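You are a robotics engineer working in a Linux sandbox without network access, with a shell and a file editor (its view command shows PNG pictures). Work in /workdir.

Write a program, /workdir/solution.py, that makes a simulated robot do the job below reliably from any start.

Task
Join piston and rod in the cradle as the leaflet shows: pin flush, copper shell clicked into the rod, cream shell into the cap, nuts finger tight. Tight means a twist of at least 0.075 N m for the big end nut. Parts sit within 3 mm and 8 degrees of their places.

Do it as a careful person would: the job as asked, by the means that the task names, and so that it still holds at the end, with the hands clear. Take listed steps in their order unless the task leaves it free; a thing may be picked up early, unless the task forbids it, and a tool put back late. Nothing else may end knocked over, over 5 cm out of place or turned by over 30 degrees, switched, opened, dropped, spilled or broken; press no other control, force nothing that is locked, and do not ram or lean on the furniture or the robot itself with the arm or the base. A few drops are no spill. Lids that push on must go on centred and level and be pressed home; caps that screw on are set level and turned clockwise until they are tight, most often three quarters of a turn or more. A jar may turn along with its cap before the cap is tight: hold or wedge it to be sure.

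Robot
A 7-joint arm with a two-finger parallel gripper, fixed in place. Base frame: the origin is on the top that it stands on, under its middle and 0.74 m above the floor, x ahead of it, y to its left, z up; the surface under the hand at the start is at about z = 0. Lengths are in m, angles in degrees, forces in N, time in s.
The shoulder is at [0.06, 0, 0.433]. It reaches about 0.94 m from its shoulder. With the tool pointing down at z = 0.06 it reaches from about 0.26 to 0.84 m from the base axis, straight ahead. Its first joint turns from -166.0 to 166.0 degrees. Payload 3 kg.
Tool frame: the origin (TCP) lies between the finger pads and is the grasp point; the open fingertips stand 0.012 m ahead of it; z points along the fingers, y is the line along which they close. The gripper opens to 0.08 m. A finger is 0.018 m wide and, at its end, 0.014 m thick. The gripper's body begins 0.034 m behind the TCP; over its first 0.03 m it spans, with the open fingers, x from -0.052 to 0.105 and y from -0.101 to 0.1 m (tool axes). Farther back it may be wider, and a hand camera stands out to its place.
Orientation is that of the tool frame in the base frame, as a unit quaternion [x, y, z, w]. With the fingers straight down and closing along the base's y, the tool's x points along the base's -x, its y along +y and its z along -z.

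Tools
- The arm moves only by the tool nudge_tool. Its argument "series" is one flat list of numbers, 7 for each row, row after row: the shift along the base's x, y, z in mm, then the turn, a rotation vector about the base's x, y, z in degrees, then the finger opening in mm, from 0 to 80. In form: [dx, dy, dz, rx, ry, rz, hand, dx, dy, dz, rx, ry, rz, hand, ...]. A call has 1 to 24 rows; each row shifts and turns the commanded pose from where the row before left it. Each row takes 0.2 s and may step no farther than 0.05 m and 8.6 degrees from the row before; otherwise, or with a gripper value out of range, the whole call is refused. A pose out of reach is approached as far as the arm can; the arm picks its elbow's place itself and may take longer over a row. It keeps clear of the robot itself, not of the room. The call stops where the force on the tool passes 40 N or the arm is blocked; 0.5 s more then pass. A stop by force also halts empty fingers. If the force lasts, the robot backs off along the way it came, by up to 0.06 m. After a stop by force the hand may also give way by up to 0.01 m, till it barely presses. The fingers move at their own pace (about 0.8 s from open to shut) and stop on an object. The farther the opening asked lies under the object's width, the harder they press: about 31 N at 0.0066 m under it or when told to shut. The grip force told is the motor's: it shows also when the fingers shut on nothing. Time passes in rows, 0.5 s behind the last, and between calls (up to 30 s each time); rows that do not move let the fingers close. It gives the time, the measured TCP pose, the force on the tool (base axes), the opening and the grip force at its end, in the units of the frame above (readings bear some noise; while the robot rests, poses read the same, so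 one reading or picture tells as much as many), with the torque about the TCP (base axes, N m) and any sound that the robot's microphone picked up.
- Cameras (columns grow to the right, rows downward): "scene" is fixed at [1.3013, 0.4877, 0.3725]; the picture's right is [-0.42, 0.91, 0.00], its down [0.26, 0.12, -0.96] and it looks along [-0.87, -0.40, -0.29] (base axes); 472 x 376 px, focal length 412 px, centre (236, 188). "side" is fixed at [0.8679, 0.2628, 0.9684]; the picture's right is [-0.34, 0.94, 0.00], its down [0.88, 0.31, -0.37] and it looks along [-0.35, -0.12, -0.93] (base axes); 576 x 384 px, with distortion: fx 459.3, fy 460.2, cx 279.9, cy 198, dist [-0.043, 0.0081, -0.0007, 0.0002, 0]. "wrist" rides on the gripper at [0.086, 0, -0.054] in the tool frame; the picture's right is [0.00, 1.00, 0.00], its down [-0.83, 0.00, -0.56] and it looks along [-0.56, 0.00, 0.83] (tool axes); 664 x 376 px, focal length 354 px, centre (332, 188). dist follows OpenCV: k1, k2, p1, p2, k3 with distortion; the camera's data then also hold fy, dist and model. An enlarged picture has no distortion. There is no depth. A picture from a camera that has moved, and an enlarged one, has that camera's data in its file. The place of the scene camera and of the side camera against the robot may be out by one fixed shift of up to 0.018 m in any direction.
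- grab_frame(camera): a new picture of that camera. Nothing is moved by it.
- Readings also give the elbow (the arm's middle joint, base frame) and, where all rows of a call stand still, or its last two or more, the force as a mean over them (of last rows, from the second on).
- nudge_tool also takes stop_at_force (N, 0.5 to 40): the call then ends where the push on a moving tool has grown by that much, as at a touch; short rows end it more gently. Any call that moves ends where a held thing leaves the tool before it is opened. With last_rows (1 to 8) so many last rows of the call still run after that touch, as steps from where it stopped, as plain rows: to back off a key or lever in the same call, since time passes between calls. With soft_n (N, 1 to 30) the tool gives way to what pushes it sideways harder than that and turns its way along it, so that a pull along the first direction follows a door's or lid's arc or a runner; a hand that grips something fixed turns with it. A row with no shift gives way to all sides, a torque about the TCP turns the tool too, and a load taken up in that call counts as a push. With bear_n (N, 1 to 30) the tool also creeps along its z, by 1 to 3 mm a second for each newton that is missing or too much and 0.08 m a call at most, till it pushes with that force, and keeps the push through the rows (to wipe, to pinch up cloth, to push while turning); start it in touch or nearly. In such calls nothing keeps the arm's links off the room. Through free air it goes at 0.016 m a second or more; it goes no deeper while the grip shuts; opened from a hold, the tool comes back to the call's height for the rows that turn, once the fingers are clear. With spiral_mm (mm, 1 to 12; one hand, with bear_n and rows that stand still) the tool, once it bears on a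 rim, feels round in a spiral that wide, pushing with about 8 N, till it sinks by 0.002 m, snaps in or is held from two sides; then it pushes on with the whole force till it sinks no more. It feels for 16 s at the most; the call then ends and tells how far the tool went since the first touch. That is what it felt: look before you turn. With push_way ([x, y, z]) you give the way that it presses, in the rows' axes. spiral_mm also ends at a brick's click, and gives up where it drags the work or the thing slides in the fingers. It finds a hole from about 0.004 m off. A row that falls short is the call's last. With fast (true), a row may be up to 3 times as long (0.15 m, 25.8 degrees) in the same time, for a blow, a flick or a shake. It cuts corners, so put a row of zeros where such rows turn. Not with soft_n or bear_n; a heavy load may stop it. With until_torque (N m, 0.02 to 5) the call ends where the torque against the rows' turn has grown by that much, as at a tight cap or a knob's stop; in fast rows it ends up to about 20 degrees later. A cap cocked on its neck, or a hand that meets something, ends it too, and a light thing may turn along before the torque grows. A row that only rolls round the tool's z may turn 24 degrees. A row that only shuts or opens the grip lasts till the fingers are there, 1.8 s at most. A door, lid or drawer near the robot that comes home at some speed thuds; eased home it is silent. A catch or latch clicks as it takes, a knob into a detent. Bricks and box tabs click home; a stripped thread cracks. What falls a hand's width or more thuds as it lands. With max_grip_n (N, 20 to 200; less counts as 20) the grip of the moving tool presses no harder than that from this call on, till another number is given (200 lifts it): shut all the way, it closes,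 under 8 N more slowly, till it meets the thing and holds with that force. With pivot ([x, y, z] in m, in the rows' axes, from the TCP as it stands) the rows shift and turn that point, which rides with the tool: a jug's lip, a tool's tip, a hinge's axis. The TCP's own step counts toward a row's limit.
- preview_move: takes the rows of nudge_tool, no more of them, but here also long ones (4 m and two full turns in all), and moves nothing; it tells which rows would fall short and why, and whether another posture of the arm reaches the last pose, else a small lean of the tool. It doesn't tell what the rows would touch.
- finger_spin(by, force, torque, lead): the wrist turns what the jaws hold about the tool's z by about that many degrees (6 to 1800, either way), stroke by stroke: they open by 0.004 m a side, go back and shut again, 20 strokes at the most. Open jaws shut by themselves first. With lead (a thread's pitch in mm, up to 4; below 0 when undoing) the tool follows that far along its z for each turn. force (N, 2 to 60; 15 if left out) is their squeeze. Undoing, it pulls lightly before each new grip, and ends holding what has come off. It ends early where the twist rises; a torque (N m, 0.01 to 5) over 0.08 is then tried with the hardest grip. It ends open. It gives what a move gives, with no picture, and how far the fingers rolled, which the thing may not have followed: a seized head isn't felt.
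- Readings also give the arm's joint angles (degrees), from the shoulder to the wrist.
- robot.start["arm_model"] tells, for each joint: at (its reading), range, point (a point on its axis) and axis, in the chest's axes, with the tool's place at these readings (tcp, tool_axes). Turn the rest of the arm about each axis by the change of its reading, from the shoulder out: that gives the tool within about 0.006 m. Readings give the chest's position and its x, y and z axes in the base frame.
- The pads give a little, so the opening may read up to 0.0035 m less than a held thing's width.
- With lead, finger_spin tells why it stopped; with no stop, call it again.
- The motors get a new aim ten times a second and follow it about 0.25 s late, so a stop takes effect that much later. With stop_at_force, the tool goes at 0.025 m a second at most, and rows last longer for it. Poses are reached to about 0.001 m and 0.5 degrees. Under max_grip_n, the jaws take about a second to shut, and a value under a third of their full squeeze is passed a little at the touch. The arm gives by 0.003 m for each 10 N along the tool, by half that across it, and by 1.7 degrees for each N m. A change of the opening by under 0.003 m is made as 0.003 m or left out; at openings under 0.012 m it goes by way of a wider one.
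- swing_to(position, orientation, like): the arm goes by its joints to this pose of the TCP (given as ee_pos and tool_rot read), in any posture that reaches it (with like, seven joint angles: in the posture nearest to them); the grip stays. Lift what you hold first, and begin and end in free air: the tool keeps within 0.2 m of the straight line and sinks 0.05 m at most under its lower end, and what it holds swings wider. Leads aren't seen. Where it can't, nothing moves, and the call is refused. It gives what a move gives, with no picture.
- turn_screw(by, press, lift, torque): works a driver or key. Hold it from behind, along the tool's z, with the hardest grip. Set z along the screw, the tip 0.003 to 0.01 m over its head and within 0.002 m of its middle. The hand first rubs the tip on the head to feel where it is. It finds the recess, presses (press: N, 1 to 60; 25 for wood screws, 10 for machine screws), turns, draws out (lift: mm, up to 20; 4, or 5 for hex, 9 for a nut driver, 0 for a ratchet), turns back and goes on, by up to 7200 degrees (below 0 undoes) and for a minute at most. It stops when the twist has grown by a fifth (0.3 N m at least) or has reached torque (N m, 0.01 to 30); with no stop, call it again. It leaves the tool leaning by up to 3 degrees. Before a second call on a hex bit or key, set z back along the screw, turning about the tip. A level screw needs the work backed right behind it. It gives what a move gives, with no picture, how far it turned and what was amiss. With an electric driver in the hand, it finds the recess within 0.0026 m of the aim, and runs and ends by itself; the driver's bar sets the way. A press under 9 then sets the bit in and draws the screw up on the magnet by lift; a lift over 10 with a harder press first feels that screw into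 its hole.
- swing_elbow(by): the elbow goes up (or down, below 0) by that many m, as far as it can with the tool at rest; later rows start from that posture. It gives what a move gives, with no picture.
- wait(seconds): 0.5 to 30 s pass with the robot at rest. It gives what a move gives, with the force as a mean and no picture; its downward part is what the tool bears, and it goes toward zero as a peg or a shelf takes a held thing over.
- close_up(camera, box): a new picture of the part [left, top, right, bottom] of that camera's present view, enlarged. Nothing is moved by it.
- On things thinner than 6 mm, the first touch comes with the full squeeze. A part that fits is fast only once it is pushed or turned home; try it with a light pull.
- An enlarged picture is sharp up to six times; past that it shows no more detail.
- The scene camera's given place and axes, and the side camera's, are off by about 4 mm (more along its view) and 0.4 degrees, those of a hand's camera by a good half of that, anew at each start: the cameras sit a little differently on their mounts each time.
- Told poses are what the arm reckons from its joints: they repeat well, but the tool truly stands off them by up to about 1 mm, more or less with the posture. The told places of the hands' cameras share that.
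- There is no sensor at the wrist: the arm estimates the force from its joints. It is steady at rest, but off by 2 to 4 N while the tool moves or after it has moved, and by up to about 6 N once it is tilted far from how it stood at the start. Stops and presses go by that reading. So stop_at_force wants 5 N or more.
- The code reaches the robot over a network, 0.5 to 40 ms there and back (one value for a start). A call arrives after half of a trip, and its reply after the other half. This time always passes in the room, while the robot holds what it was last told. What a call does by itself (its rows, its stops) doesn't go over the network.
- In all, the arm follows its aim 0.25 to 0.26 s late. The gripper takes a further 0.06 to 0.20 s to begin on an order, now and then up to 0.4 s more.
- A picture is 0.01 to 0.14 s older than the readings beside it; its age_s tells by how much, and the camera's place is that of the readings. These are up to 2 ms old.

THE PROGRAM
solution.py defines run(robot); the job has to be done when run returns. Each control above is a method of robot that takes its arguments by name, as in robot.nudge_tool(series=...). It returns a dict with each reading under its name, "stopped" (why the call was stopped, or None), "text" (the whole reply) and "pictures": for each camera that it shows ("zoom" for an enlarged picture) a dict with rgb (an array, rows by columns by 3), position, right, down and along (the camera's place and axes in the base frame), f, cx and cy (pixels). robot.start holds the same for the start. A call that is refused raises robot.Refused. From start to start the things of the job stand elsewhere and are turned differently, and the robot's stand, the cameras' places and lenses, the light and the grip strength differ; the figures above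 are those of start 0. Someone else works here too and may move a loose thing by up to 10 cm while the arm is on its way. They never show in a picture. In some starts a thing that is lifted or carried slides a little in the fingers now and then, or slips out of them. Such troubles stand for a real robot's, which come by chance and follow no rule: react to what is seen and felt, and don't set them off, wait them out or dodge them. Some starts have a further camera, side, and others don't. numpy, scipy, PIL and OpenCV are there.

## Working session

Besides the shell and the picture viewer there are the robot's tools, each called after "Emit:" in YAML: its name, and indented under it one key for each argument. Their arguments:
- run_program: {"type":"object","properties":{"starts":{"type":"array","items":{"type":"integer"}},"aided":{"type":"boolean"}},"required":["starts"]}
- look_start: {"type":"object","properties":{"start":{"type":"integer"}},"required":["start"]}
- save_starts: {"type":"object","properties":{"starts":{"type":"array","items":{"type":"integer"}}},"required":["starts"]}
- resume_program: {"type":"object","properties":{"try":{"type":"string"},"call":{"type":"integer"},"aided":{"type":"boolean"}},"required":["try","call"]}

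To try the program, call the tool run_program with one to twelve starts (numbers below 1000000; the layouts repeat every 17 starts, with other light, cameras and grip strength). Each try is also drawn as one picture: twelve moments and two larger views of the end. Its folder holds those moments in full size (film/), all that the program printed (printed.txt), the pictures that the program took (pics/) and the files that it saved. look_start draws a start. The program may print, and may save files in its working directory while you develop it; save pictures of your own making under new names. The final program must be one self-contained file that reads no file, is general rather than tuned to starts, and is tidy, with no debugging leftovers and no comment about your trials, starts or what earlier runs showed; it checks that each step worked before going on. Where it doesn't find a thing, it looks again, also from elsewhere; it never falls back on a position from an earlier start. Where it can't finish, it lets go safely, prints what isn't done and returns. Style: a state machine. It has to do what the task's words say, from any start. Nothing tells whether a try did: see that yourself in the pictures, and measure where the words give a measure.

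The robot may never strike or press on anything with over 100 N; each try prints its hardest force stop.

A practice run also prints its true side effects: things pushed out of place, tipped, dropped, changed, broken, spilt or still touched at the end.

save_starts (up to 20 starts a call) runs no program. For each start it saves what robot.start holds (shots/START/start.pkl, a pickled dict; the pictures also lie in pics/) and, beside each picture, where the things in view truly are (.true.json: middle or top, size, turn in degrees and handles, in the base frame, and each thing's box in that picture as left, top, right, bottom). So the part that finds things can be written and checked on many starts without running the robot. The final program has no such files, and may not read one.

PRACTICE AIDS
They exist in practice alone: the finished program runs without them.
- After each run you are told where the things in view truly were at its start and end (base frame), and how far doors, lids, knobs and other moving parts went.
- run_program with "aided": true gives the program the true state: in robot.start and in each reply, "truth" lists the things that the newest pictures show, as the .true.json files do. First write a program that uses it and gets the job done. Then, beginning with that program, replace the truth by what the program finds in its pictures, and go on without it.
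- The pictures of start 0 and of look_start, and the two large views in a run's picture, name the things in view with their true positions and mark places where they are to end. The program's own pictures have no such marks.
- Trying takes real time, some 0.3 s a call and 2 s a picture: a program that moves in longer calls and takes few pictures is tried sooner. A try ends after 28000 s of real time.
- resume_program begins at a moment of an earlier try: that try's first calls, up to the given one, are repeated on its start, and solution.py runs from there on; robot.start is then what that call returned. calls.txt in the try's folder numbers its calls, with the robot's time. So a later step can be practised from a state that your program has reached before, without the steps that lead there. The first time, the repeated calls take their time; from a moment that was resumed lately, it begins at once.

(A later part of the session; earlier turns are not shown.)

```bash
cd /workdir && cat src/h_steps.py
```

```text
# ------------------------------------------------------------------------------------- steps

def tilt_of(tool):
    """How far the fingers lean from straight down; below zero where the camera is then under the hand."""
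    return np.copysign(angle(tool[:3, 2], -EZ), tool[2, 0])


class Step:
    """One step of the leaflet: where a part belongs, how it gets there and how that is checked."""
    approach = ()               # the part's poses on its way in, relative to its seat
    retries = [(x * mm, y * mm) for mm in (0.8, 1.6) for x, y in [(1, 0), (-1, 0), (0, 1), (0, -1)]]    # mm aside
    removable = True            # whether a part that sits badly is taken out and fitted anew
    rests = None                # the part's rests, if this step wants another one than its first

    def __init__(self, job, part, hosts=()):
        self.arm, self.bench, self.sight, self.hand = job.arm, job.bench, job.sight, job.hand
        self.part, self.hosts = part, hosts

    def seats(self):
        """The poses in which the part is fitted."""
        raise NotImplementedError

    def suits(self, tool):
        """What it costs to hold the part with this pose of the tool in the seat's frame; None if it won't do."""
        return 0

    def choices(self):
        """The seats that the part may be brought to."""
        return self.seats()

    def plan(self):
        options = [(grasp, [seat @ stage @ twin for stage in self.approach], cost)
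                   for twin, grasp in product(self.part.twins, self.part.grasps)
                   if (cost := self.suits(twin @ grasp.tool)) is not None for seat in self.choices()]
        picks = self.hand.picks(self.part, list(dict.fromkeys(grasp for grasp, _, _ in options)), self.near_hosts())
        return next(self.hand.plans(self.part, picks, options, self.hosts), None)

    def near_hosts(self):
        """The hosts, if the part already lies on them."""
        return self.hosts if any(apart(self.part.pose, seat)[0] < 35 for seat in self.seats()) else ()

    def measure_hosts(self):
        """Measure anew what the part goes onto: the cap lies loose, and the rod has play in its fork."""
        bench = self.bench
        if bench.cap in self.hosts:
            self.sight.measure(bench.cap)
        if bench.rod in self.hosts:
            seen = self.sight.examine(bench.rod, *StandRod.SIGHTING, [bench.fixture])
            if seen.agreement < 0.48:
                raise Setback('the rod is not where it was left')
            bench.rod.pose = seen.pose

    def prepare(self):
        """Measure what this step needs; returns the step that can be done now, with its plan if there is one."""
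        self.measure_hosts()
        self.sight.measure(self.part)
        plan = self.plan()
        return (self, plan) if plan else LayDown(self, self.part, self.rests).prepare()

    def enter(self, hover, goal, slack, ahead=0.012):
        """Take the held part from where it hovers into a fit, aiming anew until it goes in; returns the mm left."""
        hand, way = self.hand, unit((goal - hover)[:3, 3])
        across = np.delete(goal[:3, :3], np.abs(way @ goal[:3, :3]).argmax(), 1)
        for aside in [(0, 0), (0, 0), *self.retries]:
            hand.move(hover)
            hand.aim(self.hosts, ahead)
            if hand.cramped(goal, self.hosts):
                raise Setback(f'the {self.part.name} sits too crooked in the fingers')
            offset = across @ aside * MM
            hand.move(moved(hover, offset + way * 1.5 * MM))
            left = hand.push(moved(goal, offset))
            if left < slack:
                return left
        hand.move(hover)
        raise Stuck(f'the {self.part.name} does not go in')

    def let_go(self, gap=8):
        self.hand.release(gap)
        self.part.engaged = True

    def inspect(self, *how):
        """Measure the part in its seat; returns its shift (mm) and turn (degrees) from there."""
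        part = self.part
        part.pose = seat = self.seats()[0]
        seen = self.sight.examine(part, *how, self.hosts)
        if seen.agreement < 0.45:
            raise Lost(part, 'is not in its place')
        part.pose = seen.pose
        error = inverse(seat) @ part.pose
        return error[:3, 3] / MM, Rotation.from_matrix(error[:3, :3]).as_rotvec(degrees=True)

    def require(self, condition, fault):
        if not condition:
            self.part.engaged &= not self.removable
            raise Setback(f'the {self.part.name} {fault}')

    def finish(self):
        self.part.fitted = True

    def join(self, host):
        """Count the part as a piece of its host from now on."""
        host.shape = host.shape.joined(self.part.shape, inverse(host.pose) @ self.seats()[0])
        self.part.pose, self.part.fitted = None, True


class SeatPiston(Step):
    approach = shift(y=-35, z=30), shift(z=13), shift()

    def seats(self):
        return [self.bench.cradle @ PISTON_SEAT]

    def suits(self, tool):
        return abs(tilt_of(tool) + 24) / 20 if tool[1, 2] > 0.1 and tilt_of(tool) > -50 else None

    def fit(self, plan):
        _, hover, seat = plan.path
        floor = seat @ shift(z=-0.7)
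        if self.enter(hover, floor, 7) > 2.5:
            self.hand.push(floor, force=9)
        self.let_go()
        self.hand.withdraw()

    def check(self):
        off, turned = self.inspect([(160, 210), range(-20, 201, 20), (45, 60)], spread(1.5, [2, 2, 4]),
                                   [shift(z=z) @ T for z in (0, 4) for T in wobbles(PISTON)])
        self.require(np.linalg.norm(off) < 2.2 and np.linalg.norm(turned) < 6, 'does not sit squarely in the cup')


class StandRod(Step):
    approach = (turn(x=ROD_LEAN) @ shift(y=-12, z=50) @ turn(x=3), turn(x=ROD_LEAN) @ shift(z=29) @ turn(x=3),
                turn(x=ROD_LEAN + 3), shift())
    retries = [(side * mm, 0) for mm in (0.6, 1.2, 1.8, *np.arange(0.3, 2.2, 0.15), 2.5, 3) for side in (1, -1)]
    SIGHTING = ([(210, 260), [*range(-40, 61, 20), *range(120, 221, 20)], (20, 35)], spread(1.5, 2),
                [turn(x, y, z) for x, y, z in product(range(-6, 7, 2), repeat=3)])

    def seats(self):
        return [pose(apply(self.bench.piston.pose, EZ * PIN_HEIGHT * MM), (self.bench.cradle @ ROD_SEAT)[:3, :3])]

    def suits(self, tool):
        return abs(abs(tilt_of(tool)) - 72) / 15 + 2 * (tilt_of(tool) < 0) if 55 < abs(tilt_of(tool)) < 95 else None

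    def fit(self, plan):
        _, hover, upright, seat = plan.path
        try:
            self.enter(hover, upright, 2.5)
        except Stuck:
            self.bench.piston.fitted = False        # it may have been turned in its cup
            raise
        axis = self.seats()[0][:3, 0]
        leaning = [pose(seat[:3, 3]) @ turn(*axis * a) @ pose(R=seat[:3, :3]) for a in (8, 6, 4, 2, 0.7)]
        self.hand.push(*leaning, force=8)
        if apart(self.part.pose, seat)[1] > 4:
            self.hand.move(upright, hover)
            raise Stuck('the rod does not go into the fork')
        self.let_go()
        self.hand.withdraw()

    def check(self):
        off, turned = self.inspect(*self.SIGHTING)
        self.require(np.linalg.norm(off) < 2.8 and np.linalg.norm(turned) < 6, 'does not stand as it should')


class InsertPin(Step):
    approach = shift(x=-75, z=15), shift(x=-58), shift(x=-27)
    removable = False
    ends = ()                   # the seats along whose x the fingertips have room to push

    def seats(self):
        return [self.bench.piston.pose @ shift(z=PIN_HEIGHT) @ twin for twin in HALF_TURNS]

    def choices(self):
        return self.ends

    def suits(self, tool):
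        if tool[0, 3] < 0 < tool[0, 2] and -34 < tilt_of(tool) < -14:
            return abs(tilt_of(tool) + 20) / 10 + 4 * abs(tool[2, 1])

    def pushes(self, seat):
        """The paths on which the shut fingertips can push the pin along a seat's x, and their costs."""
        paths, costs = [], []
        for aside, tilt, roll in product((0, 20, -20, 40, -40), range(28, 81, 4), (0, 180)):
            tool = turn(y=180 - tilt) @ turn(z=roll)
            tips = apply(tool, fingertips(0).corners)
            nose = tips[tips[:, 0].argmax()] * [1, 0, 1]
            paths.append([seat @ turn(x=aside) @ shift(x=-PIN_LENGTH / 2 - back) @ pose(-nose) @ tool
                          for back in (50, 0)])
            costs.append((abs(tilt - 64) + abs(aside)) / 20)
        return paths, costs

    def prepare(self):
        efforts = [min(self.hand.costs(paths, [0] * len(paths), self.hosts, [self.part])[0] + costs)
                   for paths, costs in map(self.pushes, self.seats())]
        self.ends = [seat for seat, effort in zip(self.seats(), efforts) if effort <= min(efforts) + 1.5]
        return super().prepare()

    def fit(self, plan):
        _, hover, inside = plan.path
        self.enter(hover, inside, 3, 0)
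        self.let_go()
        self.hand.withdraw()
        self.push_home(6)

    def push_home(self, force):
        """Push with shut fingertips until they meet the piston's boss, which leaves the pin flush with it."""
        arm = self.arm
        seat = max(self.seats(), key=lambda seat: seat[:3, 0] @ (seat - self.part.pose)[:3, 3])
        along, proud = seat[:3, 0], apart(seat, self.part.pose)[0]
        start, home = self.hand.reach(*self.pushes(seat), 0, [self.part, *self.hosts])
        arm.glide(moved(home, -along * (proud + 5) * MM))
        arm.go(moved(home, along * 1 * MM), step=2.5, stop_at_force=force)
        arm.glide(start)
        arm.set_grip(60)

    def check(self):
        for pushes_left in (2, 1, 0):
            off, _ = self.inspect([(140, 190), (30, 45, 135, 150), (20, 35)], spread([3, 0.1, 0.1], 0.1),
                                  [shift(x=x) for x in range(-36, 37)])
            if abs(off[0]) < 1.8:
                return
            self.require(pushes_left, 'is not flush')
            self.push_home(11 - 2 * pushes_left)


class ClickShell(Step):
    approach = shift(z=45), shift(z=26), shift(z=2.5)

    def __init__(self, job, part, host, seat):
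        super().__init__(job, part, [host])
        self.host, self.seat = host, seat

    def seats(self):
        seat = self.host.pose @ self.seat
        return [seat] if self.host.fitted or angle(seat[:3, 2], EZ) < 3 else []

    def prepare(self):
        self.arm.snapped = False
        self.measure_hosts()
        if self.seats():
            self.sight.measure(self.part)
            if plan := self.plan():
                return self, plan
        host_to_blame = not self.host.fitted and (not self.seats() or self.hand.picks(self.part, self.part.grasps))
        return LayDown(self, self.host if host_to_blame else self.part).prepare()

    def fit(self, plan):
        _, hover, above = plan.path
        self.enter(hover, above, 2.5)
        self.let_go(4)
        self.press(above @ shift(z=-2.5) @ plan.grasp.tool)

    def press(self, tool):
        """Press the shell home with the shut fingertips."""
        arm = self.arm
        arm.glide(tool @ shift(z=-14))
        arm.set_grip(0)
        if not arm.snapped:
            arm.press(tool @ shift(z=4), 36)
        arm.glide(tool @ shift(z=-45))
        arm.set_grip(60)

    def check(self):
        for presses_left in (2, 1, 0):
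            self.measure_hosts()
            if not self.seats():
                raise Lost(self.part, f'is no longer in the {self.host.name}')
            off, turned = self.inspect([(140, 190), range(0, 360, 20), (40, 55)], spread(1.5, [5, 1, 1]),
                                       [shift(z=z) @ turn(x=a) for z in range(5) for a in range(-24, 25, 3)])
            self.require(abs(off[0]) < 2.5 and np.abs(turned).max() < 7, 'lies askew')
            if (self.arm.snapped and abs(off[2]) < 2) or (not presses_left and abs(off[2]) < 0.5):
                return
            self.require(presses_left, 'does not click in')
            tools = [self.seats()[0] @ grasp.tool for grasp in self.part.grasps]
            self.press(self.hand.reach([[T @ shift(z=-45), T] for T in tools], 0, 0, [self.part, self.host])[-1])

    def finish(self):
        self.join(self.host)


class FitCap(Step):
    approach = shift(z=62), shift(z=STUD_TOP - ROD_LENGTH + 4), shift()
    rests = [ON_FACE, UPRIGHT, UPSIDE_DOWN]

    def seats(self):
        return [self.bench.rod.pose @ shift(z=ROD_LENGTH)]

    def suits(self, tool):
        tilt = tilt_of(tool)
        return abs(tilt - 64) / 15 + 3 * (tilt < 0) if 0 < tilt < 85 or -50 < tilt < -30 else None

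    def fit(self, plan):
        _, hover, seat = plan.path
        self.enter(hover, seat @ shift(z=-0.5), 4)
        self.let_go()
        self.hand.withdraw()

    def check(self):
        off, turned = self.inspect([(150, 200), [*range(-40, 41, 20), *range(140, 221, 20)], (20, 35)], spread(1.5, 2),
                                   [shift(z=z) @ turn(x=a) for z in range(0, 25, 2) for a in range(-9, 10, 3)])
        self.require(np.linalg.norm(off) < 2 and np.linalg.norm(turned) < 4, 'does not sit down on the rod')

    def finish(self):
        self.join(self.bench.rod)


class RunNut(Step):
    approach = shift(z=35), shift(z=14), shift()
    removable = False
    START = 8.0                 # mm over its seat at which the nut meets the stud
    HIGH = 16.0                 # mm over the seat at which the tool can turn all round above the cap's back
    LOW = 14.0                  # mm over the seat at which it can turn by 30 degrees to either side of the bore
    TIGHT = 0.15                # N m

    def __init__(self, job, part, side):
        super().__init__(job, part, [job.bench.rod])
        self.side = side

    def seats(self):
        return [self.bench.rod.pose @ shift(y=self.side * STUD_Y, z=ROD_LENGTH + CAP_HEIGHT + NUT_HEIGHT / 2)]

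    def suits(self, tool):
        return 3 * abs(tool[1, 1]) if tool[2, 2] < -0.99 else None

    def fit(self, plan):
        self.enter(plan.path[1], moved(plan.path[2], self.seats()[0][:3, 2] * (self.START - 2) * MM), 2.9, 0.015)
        self.hand.part, self.part.engaged = None, True
        self.spin(1080)
        self.hand.withdraw(20)

    def spin(self, by):
        """Turn the nut by so many degrees; returns whether it came tight."""
        reply = self.arm.call('finger_spin', by=float(by), force=20, lead=PITCH, torque=self.TIGHT)
        self.arm.aim, self.arm.grip = self.arm.pose, self.arm.opening
        return 'torque' in (reply['stopped'] or '')

    def roll(self, T):
        """The angle, about the stud, from the rod's bore to the y of a frame."""
        x, y = (inverse(self.seats()[0]) @ T)[:2, 1]
        return np.degrees(np.arctan2(y, x))

    def tool(self, level, roll):
        return self.seats()[0] @ shift(z=level) @ turn(z=roll - 90) @ turn(y=180)

    def locate(self):
        """Measure the nut from where the hand is; returns its height and how far aside the tool has to aim."""
        part, seat = self.part, self.seats()[0]
        view = self.arm.picture(seat[:3, 3], 0.025)
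        strays = [seat @ shift(z=z) @ turn(z=a) for z in range(10) for a in range(0, 60, 10)]
        seen = self.sight.track(part, [view], strays, 2, spread([0.5, 0.5, 2], [2, 2, 10]), hosts=self.hosts)
        if seen.agreement < 0.45:
            raise Lost(part, 'is not on its stud')
        part.pose = seen.pose
        off = (inverse(seat) @ part.pose)[:3, 3]
        return off[2] / MM, self.arm.drift(view) + seat[:3, :2] @ off[:2]

    def straddle(self, level, aside):
        """Put the open fingers beside the flats that lie most nearly across the bore; returns their roll."""
        arm, flats = self.arm, (self.roll(self.part.pose) + 22) % 60 - 22
        now, least = self.roll(arm.pose), np.degrees(arm.q[6]) - 30         # leaves the wrist room for a stroke
        rolls = np.linspace(now, now + least + (flats - now - least) % 180, 4)
        path = [self.tool(max(level, self.HIGH) + 2, roll) for roll in rolls] + [self.tool(level, rolls[-1])]
        arm.glide(*[moved(T, aside) for T in path])
        return flats

    def run_down(self):
        """Turn the nut nearly down to its seat, with wide strokes above the cap's back."""
        for _ in range(5):
            height, aside = self.locate()
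            if height < 0.9:
                return
            drop = min(height - 0.4, 3 * PITCH)
            self.straddle(max(self.HIGH + drop, self.LOW + height), aside)
            self.spin(360 * drop / PITCH)

    def tighten(self):
        """Turn the nut with short strokes beside the cap's back, until it refuses to go on time after time."""
        refusals = 0
        height, aside = self.locate()
        for _ in range(26):
            self.require(height < 1.5, 'does not run down its stud')
            flats = self.straddle(self.LOW + max(height, 0), aside)
            stroke = min(flats + 30, 40)
            tight = self.spin(stroke)
            height, aside = self.locate()
            followed = (flats - self.roll(self.part.pose) + 10) % 60 - 10
            refusals = refusals + 1 if tight or followed < 0.4 * stroke else 0
            if refusals >= (2 if tight else 3) and height < 0.9:
                return
        raise Setback(f'the {self.part.name} does not come tight')

    def check(self):
        paths = [[self.tool(level, roll) for level in (45, 25)] for roll in (0, 180)]
        self.hand.reach(paths, 0, 21, [self.part, *self.hosts])
        self.run_down()
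        self.tighten()
        self.hand.withdraw()

    def finish(self):
        self.join(self.bench.rod)


class LayDown(Step):
    """Lays a part down in another place or attitude, from which a step can be done."""

    def __init__(self, step, part, rests=None):
        super().__init__(step, part)
        self.step, self.rests = step, rests or part.rests

    def prepare(self):
        return self, self.plan()

    def holds(self, picks, rest):
        """The best ways (cost, grasp, attitude, rest) to hold the part over level ground in or near a rest."""
        part, ways = self.part, []
        about = pose(part.shape.middle)
        for up in np.unique(np.round([(rest @ twin)[2, :3] for twin in part.twins], 4) + 0, axis=0):
            lying = aligning(up, EZ)
            for grasp, lean in product(picks, (0, 5, -5, 10, -10, 15, -15, 20, -20)):
                attitude = lying @ about @ turn(*grasp.tool[:3, 1] * lean) @ inverse(about)
                tool = moved(attitude, -EZ * apply(attitude, part.shape.corners)[:, 2].min()) @ grasp.tool
                if tool[2, 2] < -0.4:
                    room = (HAND + WRIST).gap(tool, LEVEL)[0] - 2
                    if room > 1 and fingers(grasp.opening).gap(tool, LEVEL)[0] > -1:
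                        cost = picks[grasp][0] + abs(lean) / 5 + 3 * np.exp(-room / 4)
                        ways.append((cost, grasp, attitude, lying, lean))
        return sorted(ways, key=lambda way: way[0])[:6]

    def ways(self, picks, rest):
        """Plans that lay the part in a rest, the cheap ones first and each with another outcome."""
        part, bench, options, places, outcomes = self.part, self.bench, [], {}, set()
        choices = product(self.holds(picks, rest), bench.free_spots(part), range(0, 360, 30))
        for (_, grasp, attitude, lying, lean), (cost, spot), yaw in choices:
            frame = pose(spot) @ turn(z=yaw) @ pose(-apply(lying, part.shape.middle))
            low = bench.rested(part.shape, frame @ attitude)
            path = [moved(low, EZ * 0.04), low]
            places[id(path)] = bench.rested(part.shape, frame @ lying)
            options.append((grasp, path, cost + abs(lean) / 5))
        for plan in self.hand.plans(part, picks, options):
            plan.outcome = places[id(plan.path)]
            if (outcome := plan.outcome.round(3).tobytes()) not in outcomes:
                outcomes.add(outcome)
                yield plan

    def prospect(self, place):
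        """What the step would cost with the part in some place."""
        with self.bench.supposing({self.part: place}):
            plan = self.step.plan()
        return plan.cost if plan else np.inf

    def far_prospect(self, place):
        """What it would cost to take the part from some place and lay it in the rest that the step wants."""
        part = self.part
        with self.bench.supposing({part: place}):
            holds = self.holds(self.hand.picks(part, part.grasps + part.other_grasps), self.rests[0])
        return holds[0][0] if holds else np.inf

    def plan(self):
        """A way to where the step can be done; else to where it can after one more; else any way."""
        picks = self.hand.any_picks(self.part, self.step.near_hosts())
        for prospect, rest in product([self.prospect, self.far_prospect, lambda place: 0], self.rests):
            rated = ((plan.cost + prospect(plan.outcome), plan) for plan in islice(self.ways(picks, rest), 40))
            if hopeful := list(islice(((cost, plan) for cost, plan in rated if np.isfinite(cost)), 5)):
                return min(hopeful, key=lambda pair: pair[0])[1]

    def fit(self, plan):
        low = self.hand.landing(plan.path[-1], plan.tools[-1])
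        self.hand.move(moved(low, EZ * 8 * MM))
        self.hand.set_down(low)
        self.part.pose = plan.outcome

    def check(self):
        self.sight.measure(self.part)

    def finish(self):
        """Laying a part down completes no step."""


class Clear(LayDown):
    """Moves a part in good time from a place where the standing rod would shut it off."""

    def assembly(self):
        bench, rod = self.bench, self.bench.cradle @ ROD_SEAT
        return {bench.piston: bench.cradle @ PISTON_SEAT, bench.rod: rod, bench.cap: rod @ shift(z=ROD_LENGTH)}

    def needed(self):
        with self.bench.supposing({**self.assembly(), self.part: moved(self.part.pose, -0.7 * MM * EZ)}):
            later = cheapest(self.hand.any_picks(self.part))
        return later > 3 and later > cheapest(self.hand.any_picks(self.part)) + 1

    def prepare(self):
        self.sight.measure(self.part)
        return super().prepare()

    def prospect(self, place):
        with self.bench.supposing({**self.assembly(), self.part: place}):
            return cheapest(self.hand.picks(self.part, self.part.grasps))
```

```bash
cd /workdir && cat src/a_geometry.py src/b_models.py
```

```text
"""Join a piston and its connecting rod in the cradle, as the leaflet shows.

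The parts are found and measured by fitting their outlines to pictures of the hand camera.
A state machine then fetches, fits and checks them one after the other.
Poses are 4 x 4 matrices in m; the dimensions of the parts and of the hand are written in mm.
"""
from collections import Counter
from contextlib import contextmanager, suppress
from dataclasses import dataclass
from functools import cache
from itertools import islice, product

import cv2
import numpy as np
from scipy.spatial import ConvexHull
from scipy.spatial.transform import Rotation

MM = 1e-3
EX, EY, EZ = np.eye(3)


# ---------------------------------------------------------------------------------- geometry

def pose(p=(0, 0, 0), R=np.eye(3)):
    T = np.eye(4)
    T[:3, :3], T[:3, 3] = R, p
    return T


def shift(x=0.0, y=0.0, z=0.0):
    """A shift given in mm."""
    return pose(np.array([x, y, z]) * MM)


def turn(x=0.0, y=0.0, z=0.0):
    """A turn given as a rotation vector in degrees."""
    return pose(R=Rotation.from_rotvec([x, y, z], degrees=True).as_matrix())


def twist(v):
    """The pose of a small shift (m) and turn (rad)."""
    return pose(v[:3], Rotation.from_rotvec(v[3:]).as_matrix())


def inverse(T):
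    return pose(-T[:3, :3].T @ T[:3, 3], T[:3, :3].T)


def apply(T, X):
    return np.asarray(X) @ T[:3, :3].T + T[:3, 3]


def moved(T, by):
    return pose(T[:3, 3] + by, T[:3, :3])


def unit(v):
    return v / np.linalg.norm(v, axis=-1, keepdims=True)


def angle(a, b):
    return np.degrees(np.arccos(np.clip(unit(a) @ unit(b), -1, 1)))


def apart(A, B):
    """How far two poses differ, in mm and in degrees."""
    rotation = Rotation.from_matrix(A[:3, :3].T @ B[:3, :3])
    return np.linalg.norm(A[:3, 3] - B[:3, 3]) / MM, np.degrees(rotation.magnitude())


def aligning(a, b):
    """The smallest turn that takes the direction a to b."""
    return pose(R=Rotation.align_vectors([b], [a])[0].as_matrix())


class Boxes:
    """Oriented boxes that stand in for things in collision tests."""

    def __init__(self, spans=()):
        spans = np.reshape(spans, (-1, 3, 2)) * MM
        self.half = (spans[..., 1] - spans[..., 0]) / 2
        self.frames = np.reshape([pose(c) for c in spans.mean(2)], (-1, 4, 4))

    @classmethod
    def of(cls, frames, half):
        boxes = cls()
        boxes.frames, boxes.half = frames, half
        return boxes

    def at(self, T):
        return Boxes.of(T @ self.frames, self.half)

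    def grown(self, by):
        return Boxes.of(self.frames, self.half + by * MM)

    def __add__(self, other):
        return Boxes.of(np.concatenate([self.frames, other.frames]), np.concatenate([self.half, other.half]))

    def gap(self, poses, other):
        """For each pose of these boxes, how far (mm, at least) they stay from all the other boxes."""
        return self.gaps(poses, other).min(1, initial=1000)

    def gaps(self, poses, other):
        """For each pose of these boxes, how far they stay from each of the other boxes."""
        poses = np.reshape(poses, (-1, 1, 4, 4))
        if len(poses) > 200:
            return np.vstack([self.gaps(half, other) for half in np.array_split(poses, 2)])
        frames = poses @ self.frames
        back = other.frames[:, :3, :3].transpose(0, 2, 1)
        R = back @ frames[:, :, None, :3, :3]
        t = (back @ (frames[:, :, None, :3, 3] - other.frames[:, :3, 3])[..., None])[..., 0]
        a, b = np.broadcast_to(self.half[:, None], t.shape), np.broadcast_to(other.half, t.shape)
        gaps = (np.abs(t) - b - (np.abs(R) @ a[..., None])[..., 0]).max(-1)
        near = gaps < 0.04
        R, t, a, b = R[near], t[near], a[near], b[near]
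        own = R.transpose(0, 2, 1)
        axes = np.concatenate([own] + [np.cross(own, e) for e in np.eye(3)], 1)
        length = np.linalg.norm(axes, axis=2)
        reach = np.abs(axes @ R) @ a[..., None] + np.abs(axes) @ b[..., None]
        along = (np.abs(axes @ t[..., None]) - reach)[..., 0] / np.maximum(length, 1e-3)
        gaps[near] = np.maximum(gaps[near], np.where(length > 1e-3, along, -1).max(1))
        return gaps.min(1, initial=1.0) / MM

    def block(self, eye, points):
        """Which of the points a box hides from the eye."""
        if len(points) > 4000:
            return np.concatenate([self.block(eye, half) for half in np.array_split(points, 2)])
        axes = self.frames[:, :3, :3]
        origin = ((eye - self.frames[:, None, :3, 3]) @ axes)
        way = (points - eye) @ axes + 1e-12
        low, high = (-self.half[:, None] - origin) / way, (self.half[:, None] - origin) / way
        enter, leave = np.minimum(low, high).max(2), np.maximum(low, high).min(2)
        return ((enter < leave) & (enter < 1) & (leave > 0)).any(0)


def loft(rings, hollow=False):
    """A solid through rings of points; a hollow one leads from the last ring back to the first."""
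    rings = np.asarray(rings, float)
    k, n = rings.shape[:2]
    faces = [[i * n + j, i * n + (j + 1) % n, (i + 1) % k * n + (j + 1) % n, (i + 1) % k * n + j]
             for i in range(k if hollow else k - 1) for j in range(n)]
    if not hollow:
        faces += [list(range(n))[::-1], list(range((k - 1) * n, k * n))]
    return rings.reshape(-1, 3) * MM, faces


def prism(outline, z0, z1):
    return loft([[(x, y, z) for x, y in outline] for z in (z0, z1)])


def block(x0, x1, y0, y1, z0, z1):
    return prism([(x0, y0), (x1, y0), (x1, y1), (x0, y1)], z0, z1)


def lathe(profile, hollow=False, n=32):
    a = np.arange(n) * 2 * np.pi / n
    return loft([np.c_[r * np.cos(a), r * np.sin(a), np.full(n, z)] for r, z in profile], hollow)


def tube(r0, r1, z0, z1, n=32):
    return lathe([(r0, z0), (r1, z0), (r1, z1), (r0, z1)], True, n)


def arc(r0, r1, z0, z1, start, end, n=17):
    section = [(r0, z0), (r1, z0), (r1, z1), (r0, z1)]
    return loft([[(r * np.cos(a), r * np.sin(a), z) for r, z in section]
                 for a in np.radians(np.linspace(start, end, n))])


def rounded_square(half, radius):
    corners = enumerate([(1, 1), (-1, 1), (-1, -1), (1, -1)])
    return [(sx * (half - radius) + radius * np.cos(a), sy * (half - radius) + radius * np.sin(a))
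            for q, (sx, sy) in corners for a in np.linspace(q, q + 1, 4) * np.pi / 2]


def put(T, solid):
    return apply(T, solid[0]), solid[1]


def twice(*solids):
    """The solids and their copies, turned half round about z."""
    return [put(turn(z=a), solid) for solid in solids for a in (0, 180)]


class Shape:
    """A thing made of solids, with the outline that it shows to a camera."""

    def __init__(self, solids):
        self.solids = solids
        triangles, edges, normals, first = [], [], [], 0
        for corners, faces in solids:
            areas = np.array([np.cross(corners[f], corners[np.roll(f, -1)]).sum(0) for f in faces])
            outward = int(np.sign(sum(n @ corners[f[0]] for n, f in zip(areas, faces))))
            sides = {}
            for normal, face in zip(outward * unit(areas), faces):
                face = [first + i for i in face]
                triangles += [[face[0], *face[i:i + 2]][::outward] for i in range(1, len(face) - 1)]
                for ends in zip(face, face[1:] + face[:1]):
                    sides.setdefault(tuple(sorted(ends)), []).append(normal)
            edges += sides
            normals += sides.values()
            first += len(corners)
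        self.corners = np.vstack([corners for corners, _ in solids])
        self.triangles, self.edges = self.corners[np.array(triangles)], self.corners[np.array(edges)]
        self.normals = np.array(normals)
        self.sharp = (self.normals[:, 0] * self.normals[:, 1]).sum(1) < 0.8
        self.boxes = Boxes([np.c_[corners.min(0), corners.max(0)] / MM for corners, _ in solids])
        self.hull = self.corners[ConvexHull(self.corners).vertices]
        self.middle = (self.corners.min(0) + self.corners.max(0)) / 2
        self.radius = np.linalg.norm(self.corners - self.middle, axis=1).max()
        self.girth = self.lines(self.middle + 0.2)[2].sum()
        self.sketches = {}

    def joined(self, other, T):
        return Shape(self.solids + [put(T, solid) for solid in other.solids])

    def hides(self, eye, points):
        """Which of the points lie behind or inside this shape, seen from the eye."""
        a, b, c = (self.triangles - eye).transpose(1, 0, 2)
        normal = np.cross(b - a, c - a)
        height = (normal * a).sum(1)
        a, b, c, normal, height = (v[height < 0].astype(np.float32) for v in (a, b, c, normal, height))
        rays = (points - eye - 0.3 * MM * unit(points - eye)).astype(np.float32)
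        hit = rays @ normal.T < height
        for p, q in ((a, b), (b, c), (c, a)):
            hit &= rays @ np.cross(p, q).T <= 0
        return hit.any(1)

    def lines(self, eye, creases=True):
        """The ends of the rims and creases that face the eye, and their lengths as it sees them."""
        front = np.einsum('eij,ej->ei', self.normals, eye - self.edges[:, 0]) > 0
        shown = (front[:, 0] != front[:, 1]) | (creases & self.sharp & front.any(1))
        start, end = self.edges[shown].transpose(1, 0, 2)
        return start, end, np.linalg.norm(np.cross(end - start, unit(start - eye)), axis=1) + 1e-9

    def outline(self, eye, count, creases=True):
        """Evenly spaced points, about count in all, on the lines that the eye sees, and the lines' directions there."""
        start, end, lengths = self.lines(eye, creases)
        total = np.cumsum(lengths)
        marks = np.arange(0, total[-1], (self.girth if creases else total[-1]) / count)
        k = np.searchsorted(total, marks).clip(0, len(total) - 1)
        points = end[k] + ((total[k] - marks) / lengths[k])[:, None] * (start[k] - end[k])
        seen = ~self.hides(eye, points)
        return points[seen], unit(end - start)[k[seen]]

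    def sketch(self, eye):
        """A coarse outline, shared by nearby places of the eye."""
        key = tuple(np.round(unit(eye - self.middle) * 7))
        if key not in self.sketches:
            self.sketches[key] = self.outline(self.middle + unit(np.array(key)) * 0.25, 200)
        return self.sketches[key]


# ------------------------------------------------------------------------------------ models
# The cradle's frame has its origin on the table under the cup, x along the board and y toward
# the post. A part's frame has x along its bore and z upward, as the part sits in the cradle.

BORE = turn(*[120 / np.sqrt(3)] * 3)            # lays a solid of revolution along x
BOARD_TOP, PLATE_TOP, CUP_FLOOR, TABLE_FRONT = 12.0, 24.0, 45.8, -235.0
PIN_HEIGHT, ROD_LENGTH, STUD_Y, STUD_TOP = 25.6, 104.8, 29.5, 134.2
CAP_HEIGHT, CAP_BACK, NUT_HEIGHT, PITCH, PIN_LENGTH = 19.6, 29.3, 13.4, 1.25, 54.0
ROD_LEAN = 7.0
PISTON_SEAT = shift(z=CUP_FLOOR)
ROD_SEAT = shift(z=CUP_FLOOR + PIN_HEIGHT) @ turn(x=-ROD_LEAN)

CRADLE = Shape([
    loft([[(x, y, z) for x, y in rounded_square(half, 7)] for half, z in [(80, 12), (80, 23.2), (79, 24.2)]]),
    block(-55, 55, -75, -60.8, 24.2, 24.3),
    lathe([(37.8, 45), (37.8, 53.9), (32.9, 53.9), (32, 52), (32, CUP_FLOOR)]),
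    block(-11.8, 11.8, 56, 73.6, 24.2, 160.3),
    put(ROD_SEAT, block(-16.9, 16.9, 37.3, 48.3, 83.3, 99)),
    *[put(ROD_SEAT, prism([(s * 10.5, 37.3), (s * 10.5, 31), (s * 12.5, 28.6), (s * 15, 28.6), (s * 16.9, 31),
                           (s * 16.9, 37.3)], 83.3, 99)) for s in (1, -1)]])
PISTON = Shape([
    lathe([(30.8, 0.5), (30.8, 11.6)]),
    *twice(arc(27.9, 31, 11.6, 47.1, 46, 134, 11),
           put(shift(z=PIN_HEIGHT) @ BORE, tube(8.2, 12.45, 11.3, 26.3)),
           block(18, 20.9, 11, 22, 11.6, 35.6), block(18, 20.9, -22, -11, 11.6, 35.6))])
ROD = Shape([
    put(BORE, tube(8.7, 12.3, -9.85, 9.85)),
    put(BORE, prism([(-8.5, 9), (8.5, 9), (14.45, 81), (-14.45, 81)], -6.5, 6.5)),
    put(shift(z=ROD_LENGTH) @ BORE, arc(21.65, 27.6, -10, 10, 180, 360)),
    *twice(block(-10, 10, 21.8, 36.5, 87.3, ROD_LENGTH),
           put(shift(y=STUD_Y), lathe([(3.7, ROD_LENGTH), (3.7, STUD_TOP - 1), (2.7, STUD_TOP)], n=16)))])
PIN = Shape([put(BORE, tube(4.3, 7.9, -26.8, 26.8))])
SHELL = Shape([put(BORE, arc(19.5, 21.5, -9.82, 9.82, 180, 360))])
CAP_SECTIONS = [(37.4, 0, CAP_HEIGHT), (21.65, 0, CAP_HEIGHT), (21.2, 4.4, CAP_HEIGHT), (19.4, 9.6, CAP_HEIGHT),
                (17.2, 13.1, 21.6), (14.7, 15.9, 23.4), (11.95, 18.05, 24.9), (11.9, 18.1, 29.3), (8.1, 20.1, 29.3),
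                (4.1, 21.3, 29.3)]              # y, and the lowest and highest z there
CAP = Shape([
    loft([[(-10, y, low), (10, y, low), (10, y, high), (-10, y, high)]
          for y, low, high in [*CAP_SECTIONS, (0, 21.65, 29.3), *np.array(CAP_SECTIONS[::-1]) * [-1, 1, 1]]]),
    *twice(loft([[(4.6 * np.cos(a), max(STUD_Y + 4.6 * np.sin(a), inner), z) for a in np.arange(16) * np.pi / 8]
                 for inner, z in [(27.6, 0), (0, CAP_HEIGHT)]]))])
NUT = Shape([lathe([(7.5, -5.7), (7.5, 5.7)], n=6), tube(4.3, 6.3, -NUT_HEIGHT / 2, NUT_HEIGHT / 2, 24)])

# The furniture of the job in the cradle's frame. The leaflet is allowed any place behind the board.
LEVEL = Boxes([[-1000, 1000, -1000, 1000, -100, 0]])
TABLE = Boxes([[-600, 600, TABLE_FRONT, 420, -100, 0]])
BOARD = Boxes([[-310, 310, -170, 130, 0, BOARD_TOP]])
RAILS = Boxes([[-310, -296, -160, 120, 12, 25], [296, 310, -160, 120, 12, 25]])
CHOCKS = Boxes([[215, 245, -4, 3, 12, 17], [215, 245, 17, 24, 12, 17]])
FIXTURE = (Boxes([[-80, 80, -80, 80, 12, 24.5], [-12, 12, 56, 74, 24, 161]])
           + sum((Boxes([[-38, 38, -16, 16, 24, 54]]).at(turn(z=a)) for a in (0, 45, 90, 135)), Boxes())
           + Boxes([[-17, 17, 37.3, 49, 83, 100], [-17, -10.5, 28, 38, 83, 100],
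                    [10.5, 17, 28, 38, 83, 100]]).at(ROD_SEAT))
BOLTS = Boxes([[x - 7, x + 7, y - 7, y + 7, 24, 30] for x in (-69, 69) for y in (-69, 69)])
LABEL = Boxes([[-55, 55, -75, -61, 24, 27]])
BOARD_EDGES = Boxes([[-310, 310, -170, -169, 0, 14], [-310, 310, 129, 130, 0, 14]])
CLUTTER = Boxes([[-500, 500, -250, 150, 0, 90]])       # where parts that are not yet found may stand
LEAFLET = Boxes([[-330, 330, 0, 330, -150, 0]]).at(shift(y=152) @ turn(x=54))

# The robot's stand and column in the base frame, and the hand in the tool's frame.
STAND = Boxes([[-210, 152, -132, 217, 68, 102], [-80, 130, -70, 70, 100, 520], [-200, -120, 150, 230, 100, 1200]])
HAND = Boxes([[-21, 21, -103, 103, -65, -34], [-32, 32, -104, 104, -112, -65], [-54, -30, -17, 17, -83, -42],
              [72, 108, -20, 20, -86, -48], [28, 80, -10, 10, -104, -74]])
WRIST = sum((Boxes([[-47, 47, -33, 33, -290, -110]]).at(turn(z=a)) for a in (0, 90)),
            Boxes([[-42, 42, -95, 108, -152, -110]]))
MOUNT = shift(85.7, 0, -54.8) @ turn(y=-34.24) @ turn(z=90)


def fingers(opening):
    """The boxes of both fingers at an opening in mm."""
    parts = [(6.3, 14.2, 8, 11.9), (8.1, 14.2, 8, 10.6), (8.9, 14.2, -5.5, 8.9), (10.5, 19, -14, -5.5),
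             (10.5, 25, -34, -14)]
    finger = Boxes([[-half, half, opening / 2, opening / 2 + thick, z0, z1] for half, thick, z0, z1 in parts])
    return finger + finger.at(turn(z=180))


def fingertips(opening):
    """The shape of both fingertips, which tells where the camera sits on its mount."""
    side = [(8.8, -5.5), (8.8, 8.6), (7.9, 10.5), (6, 11.8), (-6, 11.8), (-7.9, 10.5), (-8.8, 8.6), (-8.8, -5.5)]
    return Shape(twice(*[loft([[(x, opening / 2 + y, z) for x, z in side] for y in ends])
                         for ends in [(0, 9.3), (9.3, 14.2)]]))
```

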